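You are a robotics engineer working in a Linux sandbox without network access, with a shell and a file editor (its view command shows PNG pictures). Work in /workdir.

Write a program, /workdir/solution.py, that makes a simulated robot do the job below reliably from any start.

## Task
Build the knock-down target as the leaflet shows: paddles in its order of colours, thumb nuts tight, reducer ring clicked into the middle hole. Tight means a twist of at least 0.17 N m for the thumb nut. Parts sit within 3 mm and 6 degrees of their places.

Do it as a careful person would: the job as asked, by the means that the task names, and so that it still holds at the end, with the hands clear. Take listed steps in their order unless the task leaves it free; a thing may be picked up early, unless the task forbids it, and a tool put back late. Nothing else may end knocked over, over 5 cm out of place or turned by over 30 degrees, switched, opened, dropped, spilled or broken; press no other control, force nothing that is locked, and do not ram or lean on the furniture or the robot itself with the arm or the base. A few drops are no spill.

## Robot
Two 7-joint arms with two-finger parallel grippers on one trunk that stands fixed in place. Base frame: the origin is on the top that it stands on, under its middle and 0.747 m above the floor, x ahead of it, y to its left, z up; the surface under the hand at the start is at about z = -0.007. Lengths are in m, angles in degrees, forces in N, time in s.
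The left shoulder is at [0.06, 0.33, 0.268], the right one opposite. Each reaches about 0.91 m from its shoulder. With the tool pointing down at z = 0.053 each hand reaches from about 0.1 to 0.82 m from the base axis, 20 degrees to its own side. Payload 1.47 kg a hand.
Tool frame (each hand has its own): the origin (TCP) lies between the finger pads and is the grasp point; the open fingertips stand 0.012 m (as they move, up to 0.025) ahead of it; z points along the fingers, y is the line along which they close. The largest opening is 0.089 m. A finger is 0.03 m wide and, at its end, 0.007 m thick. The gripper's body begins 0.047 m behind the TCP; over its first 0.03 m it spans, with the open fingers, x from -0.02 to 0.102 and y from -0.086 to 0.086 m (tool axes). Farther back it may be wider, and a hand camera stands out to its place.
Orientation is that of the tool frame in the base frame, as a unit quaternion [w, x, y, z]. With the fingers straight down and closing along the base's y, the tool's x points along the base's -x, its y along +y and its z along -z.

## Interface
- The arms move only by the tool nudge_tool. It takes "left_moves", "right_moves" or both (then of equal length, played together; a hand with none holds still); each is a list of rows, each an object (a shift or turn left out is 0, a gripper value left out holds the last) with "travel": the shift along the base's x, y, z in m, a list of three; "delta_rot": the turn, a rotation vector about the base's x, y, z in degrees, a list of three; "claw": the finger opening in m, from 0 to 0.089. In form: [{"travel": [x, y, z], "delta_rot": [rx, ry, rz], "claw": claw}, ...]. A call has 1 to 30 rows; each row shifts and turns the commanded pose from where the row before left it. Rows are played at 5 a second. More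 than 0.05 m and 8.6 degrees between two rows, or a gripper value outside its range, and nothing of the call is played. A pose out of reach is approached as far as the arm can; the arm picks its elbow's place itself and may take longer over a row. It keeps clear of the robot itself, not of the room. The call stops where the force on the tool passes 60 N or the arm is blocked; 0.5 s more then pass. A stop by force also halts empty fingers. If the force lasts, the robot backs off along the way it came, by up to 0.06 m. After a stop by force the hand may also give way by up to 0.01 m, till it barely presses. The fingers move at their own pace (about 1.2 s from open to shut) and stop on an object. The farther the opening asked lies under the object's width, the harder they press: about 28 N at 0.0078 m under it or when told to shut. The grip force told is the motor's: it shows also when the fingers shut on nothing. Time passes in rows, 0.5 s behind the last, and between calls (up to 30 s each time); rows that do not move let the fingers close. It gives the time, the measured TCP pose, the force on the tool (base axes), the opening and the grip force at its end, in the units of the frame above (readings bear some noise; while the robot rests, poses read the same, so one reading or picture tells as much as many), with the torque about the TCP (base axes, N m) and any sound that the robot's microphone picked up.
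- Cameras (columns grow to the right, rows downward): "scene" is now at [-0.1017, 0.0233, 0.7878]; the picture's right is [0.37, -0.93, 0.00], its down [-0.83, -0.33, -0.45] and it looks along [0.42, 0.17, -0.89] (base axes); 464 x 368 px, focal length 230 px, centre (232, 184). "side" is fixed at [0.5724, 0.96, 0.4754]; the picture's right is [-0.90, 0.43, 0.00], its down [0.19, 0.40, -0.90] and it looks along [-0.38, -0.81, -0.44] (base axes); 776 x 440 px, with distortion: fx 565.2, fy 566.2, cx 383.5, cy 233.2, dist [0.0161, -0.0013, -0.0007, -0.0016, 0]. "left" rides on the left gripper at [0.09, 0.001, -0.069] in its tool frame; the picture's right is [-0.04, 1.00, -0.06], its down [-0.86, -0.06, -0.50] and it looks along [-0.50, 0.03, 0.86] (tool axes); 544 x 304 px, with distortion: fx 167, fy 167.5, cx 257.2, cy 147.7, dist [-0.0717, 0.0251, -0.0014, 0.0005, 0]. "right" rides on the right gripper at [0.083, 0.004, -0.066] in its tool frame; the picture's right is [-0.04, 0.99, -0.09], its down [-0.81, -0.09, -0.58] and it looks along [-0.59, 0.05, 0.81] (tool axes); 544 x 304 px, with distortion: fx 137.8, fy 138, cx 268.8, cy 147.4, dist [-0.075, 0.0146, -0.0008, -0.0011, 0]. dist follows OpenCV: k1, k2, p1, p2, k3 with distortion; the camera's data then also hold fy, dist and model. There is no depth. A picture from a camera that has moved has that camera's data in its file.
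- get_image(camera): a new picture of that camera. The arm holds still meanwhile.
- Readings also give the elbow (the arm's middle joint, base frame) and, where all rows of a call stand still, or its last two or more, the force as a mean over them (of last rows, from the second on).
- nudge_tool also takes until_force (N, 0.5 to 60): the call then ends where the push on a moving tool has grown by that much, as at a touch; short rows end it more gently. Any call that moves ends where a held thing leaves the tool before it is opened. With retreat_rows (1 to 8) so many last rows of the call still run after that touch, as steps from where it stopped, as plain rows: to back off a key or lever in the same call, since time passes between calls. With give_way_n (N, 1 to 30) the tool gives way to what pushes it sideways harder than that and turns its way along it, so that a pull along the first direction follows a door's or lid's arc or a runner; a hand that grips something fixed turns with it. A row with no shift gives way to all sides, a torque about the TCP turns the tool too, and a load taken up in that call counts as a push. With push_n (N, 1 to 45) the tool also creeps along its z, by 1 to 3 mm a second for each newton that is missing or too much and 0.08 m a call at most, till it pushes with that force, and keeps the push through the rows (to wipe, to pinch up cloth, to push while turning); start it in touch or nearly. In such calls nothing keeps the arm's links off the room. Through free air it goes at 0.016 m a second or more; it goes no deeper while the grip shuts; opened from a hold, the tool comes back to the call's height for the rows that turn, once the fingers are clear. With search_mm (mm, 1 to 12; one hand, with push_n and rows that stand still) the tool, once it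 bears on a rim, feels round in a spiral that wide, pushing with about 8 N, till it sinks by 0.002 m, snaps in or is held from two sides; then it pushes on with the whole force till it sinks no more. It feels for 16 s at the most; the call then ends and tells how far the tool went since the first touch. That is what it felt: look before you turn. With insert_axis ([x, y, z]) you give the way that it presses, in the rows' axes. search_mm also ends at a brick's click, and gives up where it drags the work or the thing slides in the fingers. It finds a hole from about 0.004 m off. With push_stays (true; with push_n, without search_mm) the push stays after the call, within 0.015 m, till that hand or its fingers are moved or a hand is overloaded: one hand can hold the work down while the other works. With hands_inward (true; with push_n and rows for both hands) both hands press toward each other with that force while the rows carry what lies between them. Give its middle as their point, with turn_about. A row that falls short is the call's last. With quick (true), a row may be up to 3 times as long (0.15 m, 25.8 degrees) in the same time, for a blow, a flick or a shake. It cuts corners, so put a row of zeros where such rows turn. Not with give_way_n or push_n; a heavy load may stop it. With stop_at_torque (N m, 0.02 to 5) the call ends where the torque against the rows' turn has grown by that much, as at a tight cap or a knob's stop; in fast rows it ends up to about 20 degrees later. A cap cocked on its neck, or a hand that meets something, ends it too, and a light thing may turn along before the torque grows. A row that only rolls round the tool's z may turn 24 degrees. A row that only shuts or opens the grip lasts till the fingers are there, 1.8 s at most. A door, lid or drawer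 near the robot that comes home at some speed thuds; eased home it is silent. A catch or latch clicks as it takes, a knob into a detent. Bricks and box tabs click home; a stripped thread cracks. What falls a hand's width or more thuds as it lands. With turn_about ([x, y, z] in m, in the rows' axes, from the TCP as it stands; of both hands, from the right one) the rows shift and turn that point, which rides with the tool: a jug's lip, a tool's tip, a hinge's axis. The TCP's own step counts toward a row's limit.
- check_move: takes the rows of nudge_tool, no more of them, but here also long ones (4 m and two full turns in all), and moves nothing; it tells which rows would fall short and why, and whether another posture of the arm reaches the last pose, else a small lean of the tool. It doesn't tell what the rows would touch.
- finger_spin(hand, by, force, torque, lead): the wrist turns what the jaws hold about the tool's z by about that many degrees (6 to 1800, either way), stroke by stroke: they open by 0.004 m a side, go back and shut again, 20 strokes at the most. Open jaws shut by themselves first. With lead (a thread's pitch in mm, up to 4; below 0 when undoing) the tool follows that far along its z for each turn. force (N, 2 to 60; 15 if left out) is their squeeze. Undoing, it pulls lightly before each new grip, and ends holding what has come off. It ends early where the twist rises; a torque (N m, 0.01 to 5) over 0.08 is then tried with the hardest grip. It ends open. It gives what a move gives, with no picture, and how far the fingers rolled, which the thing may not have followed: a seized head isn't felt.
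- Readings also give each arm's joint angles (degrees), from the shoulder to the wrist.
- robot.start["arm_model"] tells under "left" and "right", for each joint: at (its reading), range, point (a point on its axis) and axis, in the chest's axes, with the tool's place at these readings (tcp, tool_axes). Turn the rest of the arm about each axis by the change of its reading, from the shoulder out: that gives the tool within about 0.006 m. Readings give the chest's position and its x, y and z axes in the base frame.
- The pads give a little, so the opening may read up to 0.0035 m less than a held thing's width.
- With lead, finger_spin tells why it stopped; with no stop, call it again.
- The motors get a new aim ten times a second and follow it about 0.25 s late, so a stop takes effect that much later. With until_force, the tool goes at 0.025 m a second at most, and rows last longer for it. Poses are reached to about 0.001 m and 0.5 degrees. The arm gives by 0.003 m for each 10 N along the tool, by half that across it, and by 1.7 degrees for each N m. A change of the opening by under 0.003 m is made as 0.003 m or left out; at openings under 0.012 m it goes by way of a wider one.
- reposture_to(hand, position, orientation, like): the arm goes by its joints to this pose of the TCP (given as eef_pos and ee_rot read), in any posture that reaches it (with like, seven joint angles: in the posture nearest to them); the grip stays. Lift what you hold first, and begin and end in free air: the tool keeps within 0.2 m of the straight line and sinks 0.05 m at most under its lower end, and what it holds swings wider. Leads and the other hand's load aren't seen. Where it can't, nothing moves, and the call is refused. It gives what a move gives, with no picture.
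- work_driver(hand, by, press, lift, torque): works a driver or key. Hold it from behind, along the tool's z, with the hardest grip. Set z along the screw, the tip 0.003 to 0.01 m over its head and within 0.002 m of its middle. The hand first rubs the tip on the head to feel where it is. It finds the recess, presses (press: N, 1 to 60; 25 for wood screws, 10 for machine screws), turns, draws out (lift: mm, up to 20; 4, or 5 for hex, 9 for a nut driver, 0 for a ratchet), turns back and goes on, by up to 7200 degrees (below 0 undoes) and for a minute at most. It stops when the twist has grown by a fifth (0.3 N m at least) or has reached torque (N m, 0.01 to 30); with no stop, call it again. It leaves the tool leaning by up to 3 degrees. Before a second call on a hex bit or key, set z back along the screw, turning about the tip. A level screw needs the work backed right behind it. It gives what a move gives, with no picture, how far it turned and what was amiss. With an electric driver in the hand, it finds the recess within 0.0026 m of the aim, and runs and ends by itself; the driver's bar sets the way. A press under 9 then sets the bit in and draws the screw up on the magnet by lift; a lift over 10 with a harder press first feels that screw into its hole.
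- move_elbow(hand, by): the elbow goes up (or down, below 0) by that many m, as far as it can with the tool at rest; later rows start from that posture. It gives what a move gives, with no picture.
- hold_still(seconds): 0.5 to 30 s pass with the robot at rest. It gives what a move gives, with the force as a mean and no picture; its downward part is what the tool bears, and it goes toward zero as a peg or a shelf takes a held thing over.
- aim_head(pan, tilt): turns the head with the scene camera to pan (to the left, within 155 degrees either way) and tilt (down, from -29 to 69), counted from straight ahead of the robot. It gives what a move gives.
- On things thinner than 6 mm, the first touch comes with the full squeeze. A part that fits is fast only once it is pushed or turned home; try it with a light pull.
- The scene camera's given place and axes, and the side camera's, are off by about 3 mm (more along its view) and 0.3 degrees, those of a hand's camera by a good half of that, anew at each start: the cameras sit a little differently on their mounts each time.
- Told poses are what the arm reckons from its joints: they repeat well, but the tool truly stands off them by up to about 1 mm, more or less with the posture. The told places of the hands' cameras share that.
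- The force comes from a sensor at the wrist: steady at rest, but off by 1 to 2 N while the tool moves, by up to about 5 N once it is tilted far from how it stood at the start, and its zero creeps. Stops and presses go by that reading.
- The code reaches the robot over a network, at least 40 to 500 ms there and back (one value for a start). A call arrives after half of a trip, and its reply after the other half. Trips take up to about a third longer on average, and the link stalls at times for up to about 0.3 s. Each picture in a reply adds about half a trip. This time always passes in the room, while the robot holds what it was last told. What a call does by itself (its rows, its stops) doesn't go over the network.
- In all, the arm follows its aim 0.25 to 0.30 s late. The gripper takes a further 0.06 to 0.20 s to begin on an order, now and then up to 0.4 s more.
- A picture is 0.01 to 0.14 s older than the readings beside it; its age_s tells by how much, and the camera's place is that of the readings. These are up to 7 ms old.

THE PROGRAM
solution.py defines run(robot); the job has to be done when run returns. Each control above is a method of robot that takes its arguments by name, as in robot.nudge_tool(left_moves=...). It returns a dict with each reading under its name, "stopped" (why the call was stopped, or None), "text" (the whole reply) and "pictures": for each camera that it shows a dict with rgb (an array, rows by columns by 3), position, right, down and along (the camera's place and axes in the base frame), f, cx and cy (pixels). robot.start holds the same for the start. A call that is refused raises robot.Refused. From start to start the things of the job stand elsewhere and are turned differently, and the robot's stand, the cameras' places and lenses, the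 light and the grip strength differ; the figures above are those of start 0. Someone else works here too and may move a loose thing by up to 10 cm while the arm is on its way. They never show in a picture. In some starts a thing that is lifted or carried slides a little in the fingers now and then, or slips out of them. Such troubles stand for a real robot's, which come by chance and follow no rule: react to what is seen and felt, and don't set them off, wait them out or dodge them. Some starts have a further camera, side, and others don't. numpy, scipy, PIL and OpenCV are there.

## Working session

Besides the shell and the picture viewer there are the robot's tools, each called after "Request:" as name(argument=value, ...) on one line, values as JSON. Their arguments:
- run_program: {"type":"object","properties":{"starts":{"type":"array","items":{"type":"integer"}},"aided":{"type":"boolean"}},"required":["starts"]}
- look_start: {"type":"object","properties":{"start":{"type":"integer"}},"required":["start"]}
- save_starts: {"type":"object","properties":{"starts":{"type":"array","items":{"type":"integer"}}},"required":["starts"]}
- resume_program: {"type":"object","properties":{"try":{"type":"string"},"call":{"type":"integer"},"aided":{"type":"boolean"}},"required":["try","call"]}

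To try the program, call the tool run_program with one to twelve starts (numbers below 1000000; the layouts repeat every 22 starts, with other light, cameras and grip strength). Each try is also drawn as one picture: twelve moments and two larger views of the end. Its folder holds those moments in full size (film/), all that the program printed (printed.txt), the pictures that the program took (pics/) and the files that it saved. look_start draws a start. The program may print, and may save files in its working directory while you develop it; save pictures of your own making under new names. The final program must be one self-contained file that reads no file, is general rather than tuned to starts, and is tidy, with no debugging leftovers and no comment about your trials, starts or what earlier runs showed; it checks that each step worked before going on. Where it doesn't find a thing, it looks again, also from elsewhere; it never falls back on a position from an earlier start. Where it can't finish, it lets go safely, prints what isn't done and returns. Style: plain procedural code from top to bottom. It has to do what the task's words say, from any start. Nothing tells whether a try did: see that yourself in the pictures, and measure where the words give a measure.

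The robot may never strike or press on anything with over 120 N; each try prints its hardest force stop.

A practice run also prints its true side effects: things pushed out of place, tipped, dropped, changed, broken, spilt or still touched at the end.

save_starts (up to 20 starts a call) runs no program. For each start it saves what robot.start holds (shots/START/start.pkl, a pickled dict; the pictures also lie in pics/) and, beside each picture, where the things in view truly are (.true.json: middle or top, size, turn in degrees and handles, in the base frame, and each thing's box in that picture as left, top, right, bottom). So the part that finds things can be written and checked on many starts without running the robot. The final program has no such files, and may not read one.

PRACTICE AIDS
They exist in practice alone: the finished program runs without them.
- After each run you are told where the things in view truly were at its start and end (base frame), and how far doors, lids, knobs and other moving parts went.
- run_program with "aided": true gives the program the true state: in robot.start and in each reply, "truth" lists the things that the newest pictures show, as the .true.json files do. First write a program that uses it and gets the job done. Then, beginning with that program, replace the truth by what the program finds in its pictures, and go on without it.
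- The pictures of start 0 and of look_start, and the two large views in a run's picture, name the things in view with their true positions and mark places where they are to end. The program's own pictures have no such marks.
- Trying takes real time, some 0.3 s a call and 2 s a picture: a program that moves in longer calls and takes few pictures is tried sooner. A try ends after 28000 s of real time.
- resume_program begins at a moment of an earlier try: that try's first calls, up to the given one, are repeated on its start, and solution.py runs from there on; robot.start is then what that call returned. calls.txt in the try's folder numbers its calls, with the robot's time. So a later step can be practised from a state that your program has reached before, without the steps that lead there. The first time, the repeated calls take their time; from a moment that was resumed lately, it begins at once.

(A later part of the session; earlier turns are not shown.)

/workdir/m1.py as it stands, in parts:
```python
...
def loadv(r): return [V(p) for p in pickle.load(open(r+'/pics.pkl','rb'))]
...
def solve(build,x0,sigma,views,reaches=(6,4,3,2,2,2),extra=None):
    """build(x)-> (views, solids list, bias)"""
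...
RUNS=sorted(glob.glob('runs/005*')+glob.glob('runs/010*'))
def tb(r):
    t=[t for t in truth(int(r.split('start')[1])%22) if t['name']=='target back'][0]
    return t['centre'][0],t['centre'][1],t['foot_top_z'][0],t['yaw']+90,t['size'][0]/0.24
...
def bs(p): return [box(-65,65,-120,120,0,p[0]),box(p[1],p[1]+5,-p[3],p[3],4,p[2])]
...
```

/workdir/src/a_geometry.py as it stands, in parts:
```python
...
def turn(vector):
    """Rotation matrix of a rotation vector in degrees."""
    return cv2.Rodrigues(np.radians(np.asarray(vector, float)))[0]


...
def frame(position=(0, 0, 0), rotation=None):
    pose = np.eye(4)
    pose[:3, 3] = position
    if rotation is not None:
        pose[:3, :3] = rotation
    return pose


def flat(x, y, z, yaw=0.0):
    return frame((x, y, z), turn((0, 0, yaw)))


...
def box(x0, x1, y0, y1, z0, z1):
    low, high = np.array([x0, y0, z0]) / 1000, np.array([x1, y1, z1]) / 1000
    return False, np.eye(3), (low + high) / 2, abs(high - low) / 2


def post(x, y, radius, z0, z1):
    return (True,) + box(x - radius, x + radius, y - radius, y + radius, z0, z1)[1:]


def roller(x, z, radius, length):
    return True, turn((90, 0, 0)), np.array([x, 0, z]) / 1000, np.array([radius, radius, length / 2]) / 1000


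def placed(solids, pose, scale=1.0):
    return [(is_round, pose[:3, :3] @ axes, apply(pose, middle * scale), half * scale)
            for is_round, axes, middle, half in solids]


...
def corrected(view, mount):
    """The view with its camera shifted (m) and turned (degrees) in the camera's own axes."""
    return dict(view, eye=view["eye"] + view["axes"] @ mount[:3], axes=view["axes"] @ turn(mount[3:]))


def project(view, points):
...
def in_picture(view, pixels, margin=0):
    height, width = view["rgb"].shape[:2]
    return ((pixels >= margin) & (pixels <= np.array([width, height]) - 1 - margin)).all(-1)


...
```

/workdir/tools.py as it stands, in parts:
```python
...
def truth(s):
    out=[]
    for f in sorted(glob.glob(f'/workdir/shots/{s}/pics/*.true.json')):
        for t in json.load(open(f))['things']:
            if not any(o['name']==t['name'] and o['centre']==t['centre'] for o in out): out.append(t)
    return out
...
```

View /workdir/v/a.png

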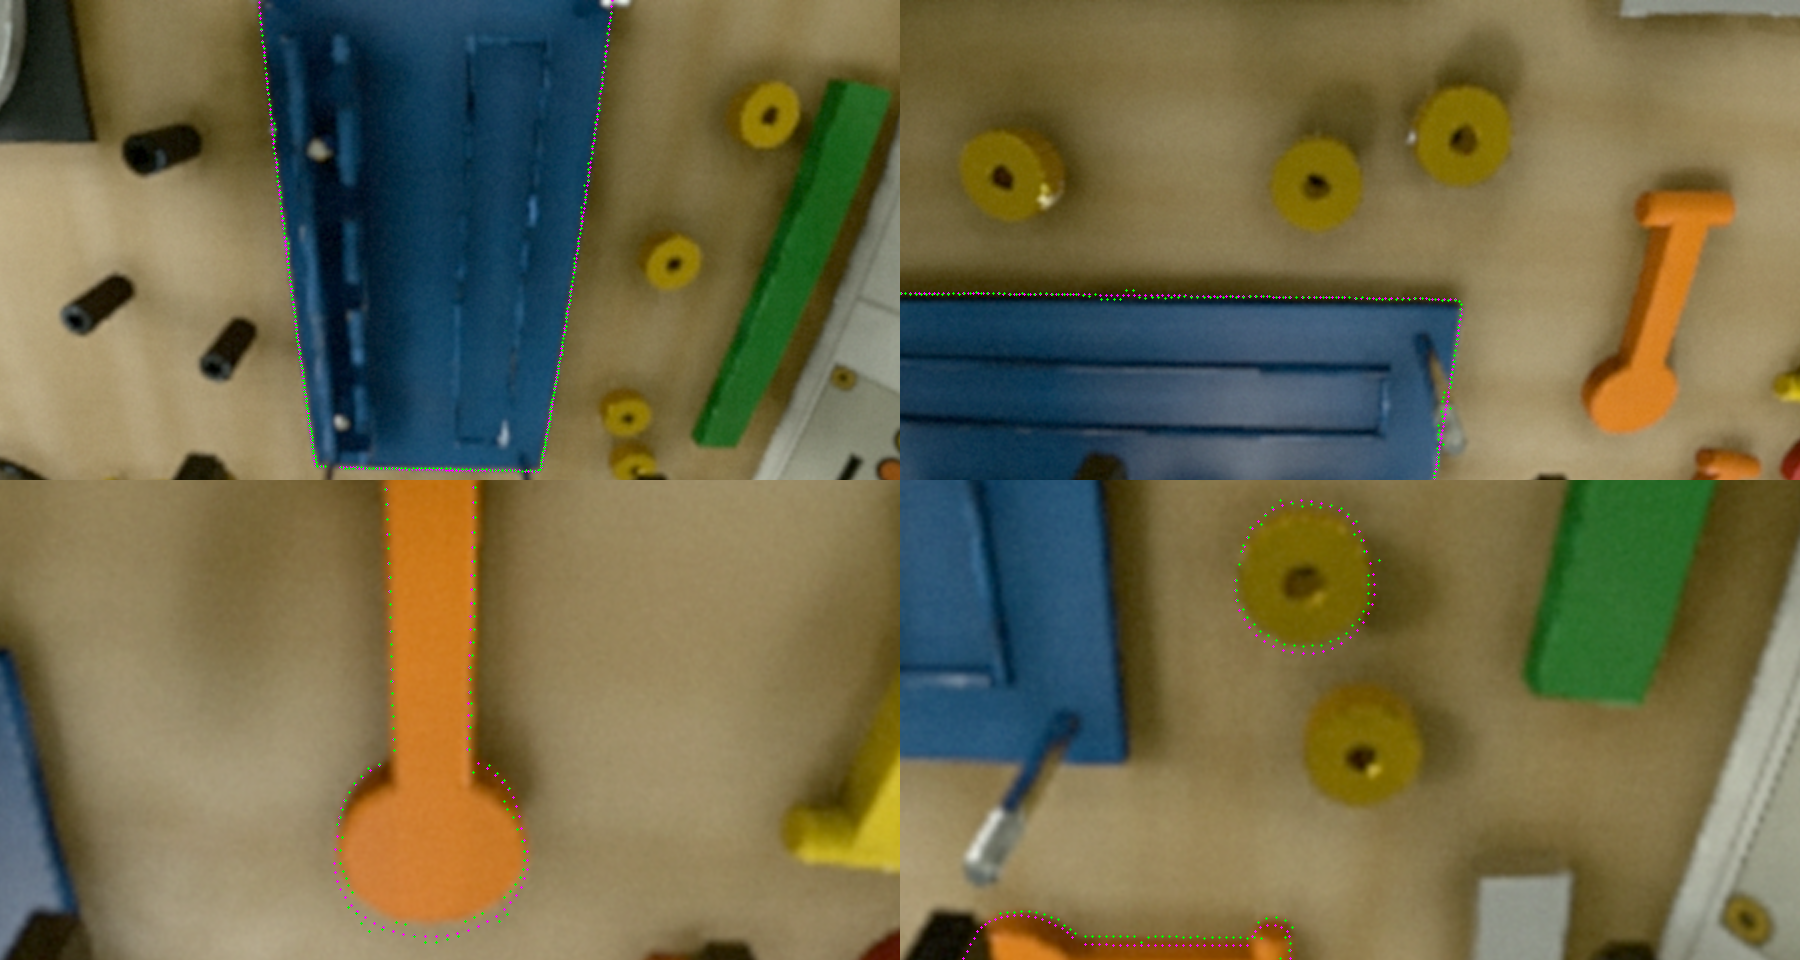

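```bash
cd /workdir; cat > m4.py <<'E'
from m1 import *
import collections
D=collections.defaultdict(list); CAL={}
for r in RUNS:
    P=loadv(r);t=tb(r)
    for h in ('right','left'):
        Q=[v for v in P if v['tag'] in('calib',) and v['cam']==h]
        def build(x):
            vs=[corrected(v,x[:6]) for v in Q]
            for v in vs: v['lens']=v['lens']+np.array([[x[16],0,x[14]],[0,x[16],x[15]],[0,0,0]]); v['dist']=v['dist']+[x[17],0,0,0,0]
            return vs,[placed(bs([6,-51,28,97]),frame(x[6:9],turn([x[9],x[10],0])@turn([0,0,x[11]])),x[12])],x[13]
        x0=np.r_[np.zeros(6),t[:3],0,0,t[3:],np.zeros(5)]
        y,e1,sd,obs=solve(build,x0,[.003]*3+[.3]*3+[.01,.01,.0002,.1,.1,3,.002,.3,2,2,3,.02],Q)
        x,e,_,obs=solve(build,x0,[.003]*3+[.3]*3+[.01,.01,.0002,.1,.1,3,.002,.3]+[1e-7]*4,Q)
        D['cam'].append(np.r_[x[:3]*1e3,x[3:6],x[13],y[14:17],y[17]*100,e,e1]); CAL[r,h]=x
        Q=[corrected(v,x[:6]) for v in P if v['cam']==h]
        for th in truth(int(r.split('start')[1])%22):
            k=th['name'].split()[-1]
            if (k=='plate')!=(h=='left') or k=='back': continue
            if r.endswith('start0') and k=='nut': continue
            mk,p0={'paddle':(lambda p:[post(28.5,0,p[0],p[1],p[2]),box(-p[3],28,-p[4],p[4],p[7],p[8]),roller(-p[3],p[9],p[5],p[6])],(16,0,9,39.5,5.5,5,26,0,9,5)),
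              'bar':(lambda p:[box(-p[0],p[0],-p[1],p[1],p[2],p[3])],(11,97,0,11)),
              'strip':(lambda p:[box(-p[0],p[0],-p[1],p[1],p[2],p[3])],(12,95,0,12)),
              'plate':(lambda p:[box(-p[0],p[0],-p[1],p[1],p[2],p[3])],(65,120,0,3)),
              'nut':(lambda p:[post(0,0,*p)],(12,0,16)),'spacer':(lambda p:[post(0,0,*p)],(8,0,36))}[k]
            c=np.array(th['centre']); vs=[v for v in Q if np.linalg.norm(v['eye']-c)<0.3 and in_picture(v,project(v,c),5)]
            if len(vs)<3: continue
            b2=lambda z:(vs,[placed(mk(z[3:]),flat(z[0],z[1],t[2],z[2]),x[12])],0)
            z,e,sd,obs=solve(b2,np.r_[c[:2],th['yaw']+90,p0],np.r_[.01,.01,2,[3]*len(p0)],vs,(3,2,2,2))
            D[k].append(np.r_[(z[:2]-c[:2])*1e3,z[3:],e])
for k,v in D.items(): print(k,len(v),np.median(v,0),'\n    ',1.5*np.median(abs(v-np.median(v,0)),0))
pickle.dump(CAL,open('cal.pkl','wb'))
E
time python3 m4.py
```

```text
cam 28 [ 0.28  0.18  0.88 -0.07  0.02  0.01 -0.01 -0.22 -0.08  0.28  0.14  0.15  0.15] 
     [0.92 0.83 1.7  0.11 0.1  0.09 0.11 0.36 0.24 0.6  0.33 0.03 0.03]
strip 14 [-0.08 -0.06 11.85 95.1  -0.87 10.11  0.17] 
     [0.77 0.71 0.24 0.24 0.42 0.74 0.03]
paddle 47 [-0.23  0.28 15.28 -0.48  8.84 39.41  5.57  4.61 26.41 -0.65  9.14  4.31  0.25] 
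     [0.63 0.62 0.28 0.5  0.58 0.5  0.3  0.44 0.89 0.92 0.49 0.65 0.06]
spacer 40 [-0.12  0.1   7.88 -0.3  34.16  0.15] 
     [0.63 0.52 0.08 0.45 0.5  0.06]
nut 38 [ 0.37  0.1  11.58  1.23 14.76  0.29] 
     [0.54 0.5  0.2  0.96 0.42 0.07]
bar 4 [ 0.47 -0.13 10.88 96.78 -1.18  9.7   0.14] 
     [0.94 0.52 0.44 0.23 0.46 0.31 0.01]
real	0m9.968s
user	0m9.944s
sys	0m0.204s
```

```bash
cd /workdir && ls && cat src/a_geometry.py
```

```text
base.py
cal.pkl
collect1.py
m1.py
m2.py
m3.py
m4.py
pics
runs
shots
solution.py
src
start0
tools.py
v
import itertools

import cv2
import numpy as np
from scipy import ndimage
from scipy.spatial.transform import Rotation


# ---------------------------------------------------------------- poses

def wrap(angle):
    return (angle + 180) % 360 - 180


def turn(vector):
    """Rotation matrix of a rotation vector in degrees."""
    return cv2.Rodrigues(np.radians(np.asarray(vector, float)))[0]


def turn_vector(matrix):
    return np.degrees(Rotation.from_matrix(matrix).as_rotvec())


def frame(position=(0, 0, 0), rotation=None):
    pose = np.eye(4)
    pose[:3, 3] = position
    if rotation is not None:
        pose[:3, :3] = rotation
    return pose


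def flat(x, y, z, yaw=0.0):
    return frame((x, y, z), turn((0, 0, yaw)))


def shifted(pose, shift):
    return frame(pose[:3, 3] + shift, pose[:3, :3])


def raised(pose, height):
    return shifted(pose, (0, 0, height))


def inverse(pose):
    return frame(-pose[:3, :3].T @ pose[:3, 3], pose[:3, :3].T)


def apply(pose, points):
    return np.asarray(points, float) @ pose[:3, :3].T + pose[:3, 3]


def yaw_of(pose):
    return np.degrees(np.arctan2(pose[1, 0], pose[0, 0]))


def tool_at(position, yaw, lean=0.0):
    """Tool pointing down with its camera toward yaw; the lean swings the fingers that way."""
    return frame(position, turn((0, 0, yaw)) @ np.diag([1.0, -1.0, -1.0]) @ turn((0, lean, 0)))


# ---------------------------------------------------------------- solids
# A solid is (is_round, axes, middle, half sizes); a round one has its axis along its own z.

def box(x0, x1, y0, y1, z0, z1):
    low, high = np.array([x0, y0, z0]) / 1000, np.array([x1, y1, z1]) / 1000
    return False, np.eye(3), (low + high) / 2, abs(high - low) / 2


def post(x, y, radius, z0, z1):
    return (True,) + box(x - radius, x + radius, y - radius, y + radius, z0, z1)[1:]


def roller(x, z, radius, length):
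    return True, turn((90, 0, 0)), np.array([x, 0, z]) / 1000, np.array([radius, radius, length / 2]) / 1000


def placed(solids, pose, scale=1.0):
    return [(is_round, pose[:3, :3] @ axes, apply(pose, middle * scale), half * scale)
            for is_round, axes, middle, half in solids]


def distance_to(solids, points):
    """Distance of each point from the nearest solid, below zero inside one."""
    nearest = np.full(points.shape[:-1], np.inf)
    for is_round, axes, middle, half in solids:
        local = (points - middle) @ axes
        over = abs(local) - half
        if is_round:
            over = np.stack([np.hypot(local[..., 0], local[..., 1]) - half[0], over[..., 2]], -1)
        nearest = np.minimum(nearest, np.linalg.norm(np.maximum(over, 0), axis=-1) + np.minimum(over.max(-1), 0))
    return nearest


def first_hit(solids, eye, points, grow=0.0):
    """Where the sight line to each point first enters a solid, as a share of the way to that point."""
    first = np.full(len(points), np.inf)
    for is_round, axes, middle, half in solids:
        origin, way, half = (eye - middle) @ axes, (points - eye) @ axes + 1e-12, half + grow
        near, far = (-half - origin) / way, (half - origin) / way
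        enter, leave = np.minimum(near, far).max(1), np.maximum(near, far).min(1)
        if is_round:
            a = (way[:, :2] ** 2).sum(1)
            b = way[:, :2] @ origin[:2]
            root = np.sqrt(np.maximum(b * b - a * (origin[:2] @ origin[:2] - half[0] ** 2), 0))
            enter, leave = np.maximum(enter, (-b - root) / a), np.minimum(leave, (-b + root) / a)
        first = np.where((enter < leave) & (leave > 0), np.minimum(first, enter), first)
    return first


def spaced(half, step):
    count = max(2, int(2 * half / step))
    return ((np.arange(count) + 0.5) / count * 2 - 1) * half


def around(radius, step):
    angle = spaced(np.pi, min(step / radius, 0.5))
    return np.stack([np.cos(angle), np.sin(angle), 0 * angle], 1)


def solid_outline(solid, eye, step):
    """Rows of (point, tangent, outward) along the silhouette of one solid."""
    is_round, axes, middle, half = solid
    eye = (eye - middle) @ axes
    unit = np.eye(3)
    pieces = [np.zeros((0, 3, 3))]

    def add(points, tangent, outward):
        pieces.append(np.stack(np.broadcast_arrays(points, tangent, outward), 1))

    if is_round:
        radial = around(half[0], step)
        for side in (-1, 1):
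            rim = radial[(radial @ eye > half[0]) != (side * eye[2] > half[2])]
            add(rim * half[0] + side * half[2] * unit[2], np.cross(unit[2], rim), rim + side * unit[2])
        away = np.hypot(eye[0], eye[1])
        for side in (-1, 1) if away > half[0] else ():
            angle = np.arctan2(eye[1], eye[0]) + side * np.arccos(half[0] / away)
            out = np.array([np.cos(angle), np.sin(angle), 0])
            add(out * half[0] + spaced(half[2], step * np.linalg.norm(eye) / away)[:, None] * unit[2], unit[2], out)
    else:
        for (k, i, j), a, b in itertools.product(((0, 1, 2), (1, 2, 0), (2, 0, 1)), (-1, 1), (-1, 1)):
            if (a * eye[i] > half[i]) != (b * eye[j] > half[j]):
                out = a * unit[i] + b * unit[j]
                add(out * half + spaced(half[k], step)[:, None] * unit[k], unit[k], out)
    rows = np.concatenate(pieces) @ axes.T
    rows[:, 0] += middle
    return rows


def outline(solids, eye, step):
    """The outer silhouette of several solids together."""
    pieces = []
    for k, solid in enumerate(solids):
        rows = solid_outline(solid, eye, step)
        pieces.append(rows[np.isinf(first_hit(solids[:k] + solids[k + 1:], eye, rows[:, 0], 0.0008))])
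    return np.concatenate(pieces)


# ---------------------------------------------------------------- cameras

def view_of(picture):
    """A picture with its camera: axes holds right, down and along as columns."""
    lens = np.array([[picture["f"], 0, picture["cx"] - 0.5],
                     [0, picture.get("fy", picture["f"]), picture["cy"] - 0.5], [0, 0, 1]])
    return {"rgb": np.asarray(picture["rgb"], np.float32), "eye": np.array(picture["position"], float),
            "axes": np.stack([picture["right"], picture["down"], picture["along"]], 1),
            "lens": lens, "dist": np.array(picture.get("dist", np.zeros(5)), float), "blockers": []}


def corrected(view, mount):
    """The view with its camera shifted (m) and turned (degrees) in the camera's own axes."""
    return dict(view, eye=view["eye"] + view["axes"] @ mount[:3], axes=view["axes"] @ turn(mount[3:]))


def project(view, points):
    local = (points - view["eye"]) @ view["axes"]
    depth = np.maximum(local[..., 2], 1e-4)
    x, y = local[..., 0] / depth, local[..., 1] / depth
    k1, k2, p1, p2, k3 = view["dist"]
    r2 = np.minimum(x * x + y * y, 6.0)
    gain = 1 + r2 * (k1 + r2 * (k2 + r2 * k3))
    bent = np.stack([x * gain + 2 * p1 * x * y + p2 * (r2 + 2 * x * x),
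                     y * gain + p1 * (r2 + 2 * y * y) + 2 * p2 * x * y], -1)
    pixels = bent * np.diag(view["lens"])[:2] + view["lens"][:2, 2]
    return np.where((r2 < 6.0)[..., None], pixels, -999.0)


def sight_lines(view, pixels):
    plain = cv2.undistortPoints(np.array(pixels, float).reshape(-1, 1, 2), view["lens"], view["dist"])[:, 0]
    ways = np.c_[plain, np.ones(len(plain))] @ view["axes"].T
    return ways / np.linalg.norm(ways, axis=1, keepdims=True)


def in_picture(view, pixels, margin=0):
    height, width = view["rgb"].shape[:2]
    return ((pixels >= margin) & (pixels <= np.array([width, height]) - 1 - margin)).all(-1)


def sample(image, pixels):
    grid = pixels.reshape(len(pixels), -1, 2).astype(np.float32)
    values = cv2.remap(image, grid[..., 0], grid[..., 1], cv2.INTER_LINEAR, borderMode=cv2.BORDER_REPLICATE)
    return values.reshape(pixels.shape[:-1] + image.shape[2:])
```

```bash
cd /workdir && cat base.py && cat tools.py && cat collect1.py
```

```text
import numpy as np, pickle, cv2, time
from scipy.spatial.transform import Rotation as Rot
S={}
SH={'left':np.array([0.06,0.33]),'right':np.array([0.06,-0.33])}
SG={'left':-1,'right':1}
def note(r):
    S.update({k:v for k,v in r.items() if k!='pictures'}); return r
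def pose(h):
    q=S[h+'_ee_rot']
    return np.array(S[h+'_eef_pos']),Rot.from_quat([q[1],q[2],q[3],q[0]]).as_matrix()
def down(yaw,pitch=0):
    c,s=np.cos(np.radians(yaw)),np.sin(np.radians(yaw))
    return np.array([[c,s,0],[s,-c,0],[0,0,-1.]])@Rot.from_euler('y',pitch,degrees=True).as_matrix()
def wrap(a): return (a+180)%360-180
def extra(r): return [l for l in r['text'].split('\n') if not l.startswith(('left_','right_','chest','head','clock'))]
def az(h,p): return np.degrees(np.arctan2(p[1]-SH[h][1],p[0]-SH[h][0]))
def posture(robot,h,p,R):
    a=az(h,p); yaw=np.degrees(np.arctan2(R[0,1],-R[1,1]))
    q=Rot.from_matrix(R).as_quat()
    try:
        r=note(robot.reposture_to(hand=h,position=list(map(float,p)),orientation=[q[3],q[0],q[1],q[2]],like=[SG[h]*a,0,0,110,0,70,SG[h]*wrap(a-yaw)]))
        print('posture',h,p,r[h+'_eef_pos'],r[h+'_joint angles'],extra(r),r['clock'])
    except robot.Refused as e: print('refused',h,p,e)
def goto(robot,h,p,R,claw=None,step=0.04,**kw):
    p0,R0=pose(h)
    d=np.array(p)-p0; rv=np.degrees(Rot.from_matrix(R@R0.T).as_rotvec())
    n=int(max(1,np.ceil(np.linalg.norm(d)/step),np.ceil(np.linalg.norm(rv)/8)))
    row={'travel':(d/n).tolist(),'delta_rot':(rv/n).tolist()}
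    if claw is not None: row['claw']=claw
    r=note(robot.nudge_tool(**{h+'_moves':[row]*n},**kw))
    e=np.linalg.norm(pose(h)[0]-p)
    if r['stopped'] or e>0.002: print('goto',h,p,round(e,4),r['stopped'],extra(r),r[h+'_joint angles'])
    return r
PICS=[]
def snap(robot,h,tag=''):
    r=note(robot.get_image(camera=h)); p=r['pictures'][h]; p['tag']=tag;p['truth']=r.get('truth'); p['cam']=h
    if h!='scene' and h!='side': p['pose']=pose(h); p['gap']=S[h+'_finger_gap']
    PICS.append(p); return p
def run(robot):
    note(robot.start)
    try: main(robot)
    finally: pickle.dump(PICS,open('pics.pkl','wb'))
import json,glob,pickle,numpy as np,cv2
def truth(s):
    out=[]
    for f in sorted(glob.glob(f'/workdir/shots/{s}/pics/*.true.json')):
        for t in json.load(open(f))['things']:
            if not any(o['name']==t['name'] and o['centre']==t['centre'] for o in out): out.append(t)
    return out
def start(s): return pickle.load(open(f'/workdir/shots/{s}/start.pkl','rb'))
def save(name,rgb,k=1,interp=cv2.INTER_CUBIC):
    if k!=1: rgb=cv2.resize(rgb,None,fx=k,fy=k,interpolation=interp)
    if rgb.ndim==3: rgb=rgb[...,::-1]
    cv2.imwrite('/workdir/v/'+name+'.png',rgb)
def grid(ims,n):
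    h=max(i.shape[0] for i in ims);w=max(i.shape[1] for i in ims)
    r=(len(ims)+n-1)//n
    G=np.zeros((r*h,n*w,3),np.uint8)
    for k,i in enumerate(ims):
        if i.ndim==2:i=np.dstack([i]*3)
        G[k//n*h:k//n*h+i.shape[0],k%n*w:k%n*w+i.shape[1]]=i
    return G
def ray(p,u,v):
    K=np.array([[p['f'],0,p['cx']],[0,p.get('fy',p['f']),p['cy']],[0,0,1.]])
    x,y=cv2.undistortPoints(np.array([[[u,v]]],float),K,np.array(p.get('dist',np.zeros(5)),float))[0,0]
    d=x*np.array(p['right'])+y*np.array(p['down'])+np.array(p['along'])
    return np.array(p['position']),d/np.linalg.norm(d)
def tri(rs):
    A=sum(np.eye(3)-np.outer(d,d) for o,d in rs);b=sum((np.eye(3)-np.outer(d,d))@o for o,d in rs)
    return np.linalg.solve(A,b)
def proj(p,X):
    X=np.asarray(X,float); d=X-p['position']
    z=d@p['along']; zz=np.where(z>1e-3,z,1e-3); x=d@p['right']/zz; y=d@p['down']/zz
    k1,k2,p1,p2,k3=p.get('dist',np.zeros(5)); r=np.minimum(x*x+y*y,30)
    g=1+r*(k1+r*(k2+r*k3))
    u=p['f']*(x*g+2*p1*x*y+p2*(r+2*x*x))+p['cx']; v=p.get('fy',p['f'])*(y*g+p1*(r+2*y*y)+2*p2*x*y)+p['cy']
    return np.stack([np.where(z>1e-3,u,-1e4),v],-1)
def warp(p,X):
    uv=proj(p,X).astype(np.float32)
    return cv2.remap(p['rgb'],uv[...,0],uv[...,1],cv2.INTER_CUBIC)
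def load(r): return pickle.load(open(glob.glob(f'/workdir/runs/{r}*/pics.pkl')[0],'rb'))
import numpy as np, pickle, cv2, time
from scipy.spatial.transform import Rotation as Rot
S={}
SH={'left':np.array([0.06,0.33]),'right':np.array([0.06,-0.33])}
SG={'left':-1,'right':1}
def note(r):
    S.update({k:v for k,v in r.items() if k!='pictures'}); return r
def pose(h):
    q=S[h+'_ee_rot']
    return np.array(S[h+'_eef_pos']),Rot.from_quat([q[1],q[2],q[3],q[0]]).as_matrix()
def down(yaw,pitch=0):
    c,s=np.cos(np.radians(yaw)),np.sin(np.radians(yaw))
    return np.array([[c,s,0],[s,-c,0],[0,0,-1.]])@Rot.from_euler('y',pitch,degrees=True).as_matrix()
def wrap(a): return (a+180)%360-180
def extra(r): return [l for l in r['text'].split('\n') if not l.startswith(('left_','right_','chest','head','clock'))]
def az(h,p): return np.degrees(np.arctan2(p[1]-SH[h][1],p[0]-SH[h][0]))
def posture(robot,h,p,R):
    a=az(h,p); yaw=np.degrees(np.arctan2(R[0,1],-R[1,1]))
    q=Rot.from_matrix(R).as_quat()
    try:
        r=note(robot.reposture_to(hand=h,position=list(map(float,p)),orientation=[q[3],q[0],q[1],q[2]],like=[SG[h]*a,0,0,110,0,70,SG[h]*wrap(a-yaw)]))
        print('posture',h,p,r[h+'_eef_pos'],r[h+'_joint angles'],extra(r),r['clock'])
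    except robot.Refused as e: print('refused',h,p,e)
def goto(robot,h,p,R,claw=None,step=0.04,**kw):
    p0,R0=pose(h)
    d=np.array(p)-p0; rv=np.degrees(Rot.from_matrix(R@R0.T).as_rotvec())
    n=int(max(1,np.ceil(np.linalg.norm(d)/step),np.ceil(np.linalg.norm(rv)/8)))
    row={'travel':(d/n).tolist(),'delta_rot':(rv/n).tolist()}
    if claw is not None: row['claw']=claw
    r=note(robot.nudge_tool(**{h+'_moves':[row]*n},**kw))
    e=np.linalg.norm(pose(h)[0]-p)
    if r['stopped'] or e>0.002: print('goto',h,p,round(e,4),r['stopped'],extra(r),r[h+'_joint angles'])
    return r
PICS=[]
def snap(robot,h,tag=''):
    r=note(robot.get_image(camera=h)); p=r['pictures'][h]; p['tag']=tag;p['truth']=r.get('truth'); p['cam']=h
    if h!='scene' and h!='side': p['pose']=pose(h); p['gap']=S[h+'_finger_gap']
    PICS.append(p); return p
def run(robot):
    note(robot.start)
    try: main(robot)
    finally: pickle.dump(PICS,open('pics.pkl','wb'))
def main(robot):
    T=robot.start['truth']
    if isinstance(T,dict): T=T['things']
    b=[t for t in T if t['name']=='target back'][0]['centre']
    for h in ('left','right'):
        p,R=pose(h); goto(robot,h,[p[0]-0.05,p[1],0.36],R)
    posture(robot,'left',[0.33,0.66,0.36],down(50))
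    posture(robot,'right',[0.42,-0.4,0.36],down(60))
    note(robot.aim_head(pan=15,tilt=63)); snap(robot,'scene','head')
    h='right'
    posture(robot,h,[b[0],b[1]-0.3,0.3],down(90))
    for dy in (-0.32,-0.19,-0.06,0.07,0.2):
        R=down(90,25)
        goto(robot,h,np.array([b[0]-0.01,b[1]+dy,0.28])-R@[0.09,0,-0.067],R); snap(robot,h,'survey')
    def calib(h,yaws):
        for y in yaws:
            goto(robot,h,[b[0],b[1],0.15],down(y)); snap(robot,h,'calib')
        goto(robot,h,[b[0],b[1],0.085],down(y)); snap(robot,h,'calib')
        goto(robot,h,[b[0],b[1],0.22],down(y)); snap(robot,h,'calib')
    goto(robot,h,[b[0],b[1],0.15],down(90))
    for t in T:
        if t['name']=='spacer':
            c=np.array(t['centre']); p,_=pose(h); o=''
            for y in (-45,0,45,90,135,180):
                r=robot.check_move(right_moves=[{'delta_rot':[0,0,y-90]},{'travel':[c[0]-p[0],c[1]-p[1],0.1-p[2]]},{'travel':[0,0,c[2]+0.028-0.1]}])
                o+='Y' if 'every row' in r['text'] else '-'
            print(c,o)
    calib(h,(0,90,180))
    R=down(180,-25)
    goto(robot,h,[b[0]+0.08,b[1]-0.07,0.2],R); snap(robot,h,'leaf')
    goto(robot,h,[b[0]+0.14,b[1]-0.07,0.15],R); snap(robot,h,'leaf')
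    goto(robot,h,[b[0],b[1]-0.07,0.15],down(120))
    for dx,dy,y in ((0.06,0,180),(0.1,-0.22,180),(-0.06,-0.25,90),(-0.14,-0.05,0)):
        goto(robot,h,[b[0]+dx,b[1]+dy,0.1],down(y)); snap(robot,h,'close')
    goto(robot,h,[b[0],b[1]-0.2,0.3],down(60))
    posture(robot,'right',[0.42,-0.4,0.36],down(60))
    h='left'
    posture(robot,h,[b[0]+0.05,b[1]+0.24,0.25],down(0))
    snap(robot,h,'plate')
    goto(robot,h,[b[0],b[1]+0.24,0.12],down(0)); snap(robot,h,'plate')
    goto(robot,h,[b[0]+0.03,b[1],0.15],down(0))
    calib(h,(90,0,-90))
```

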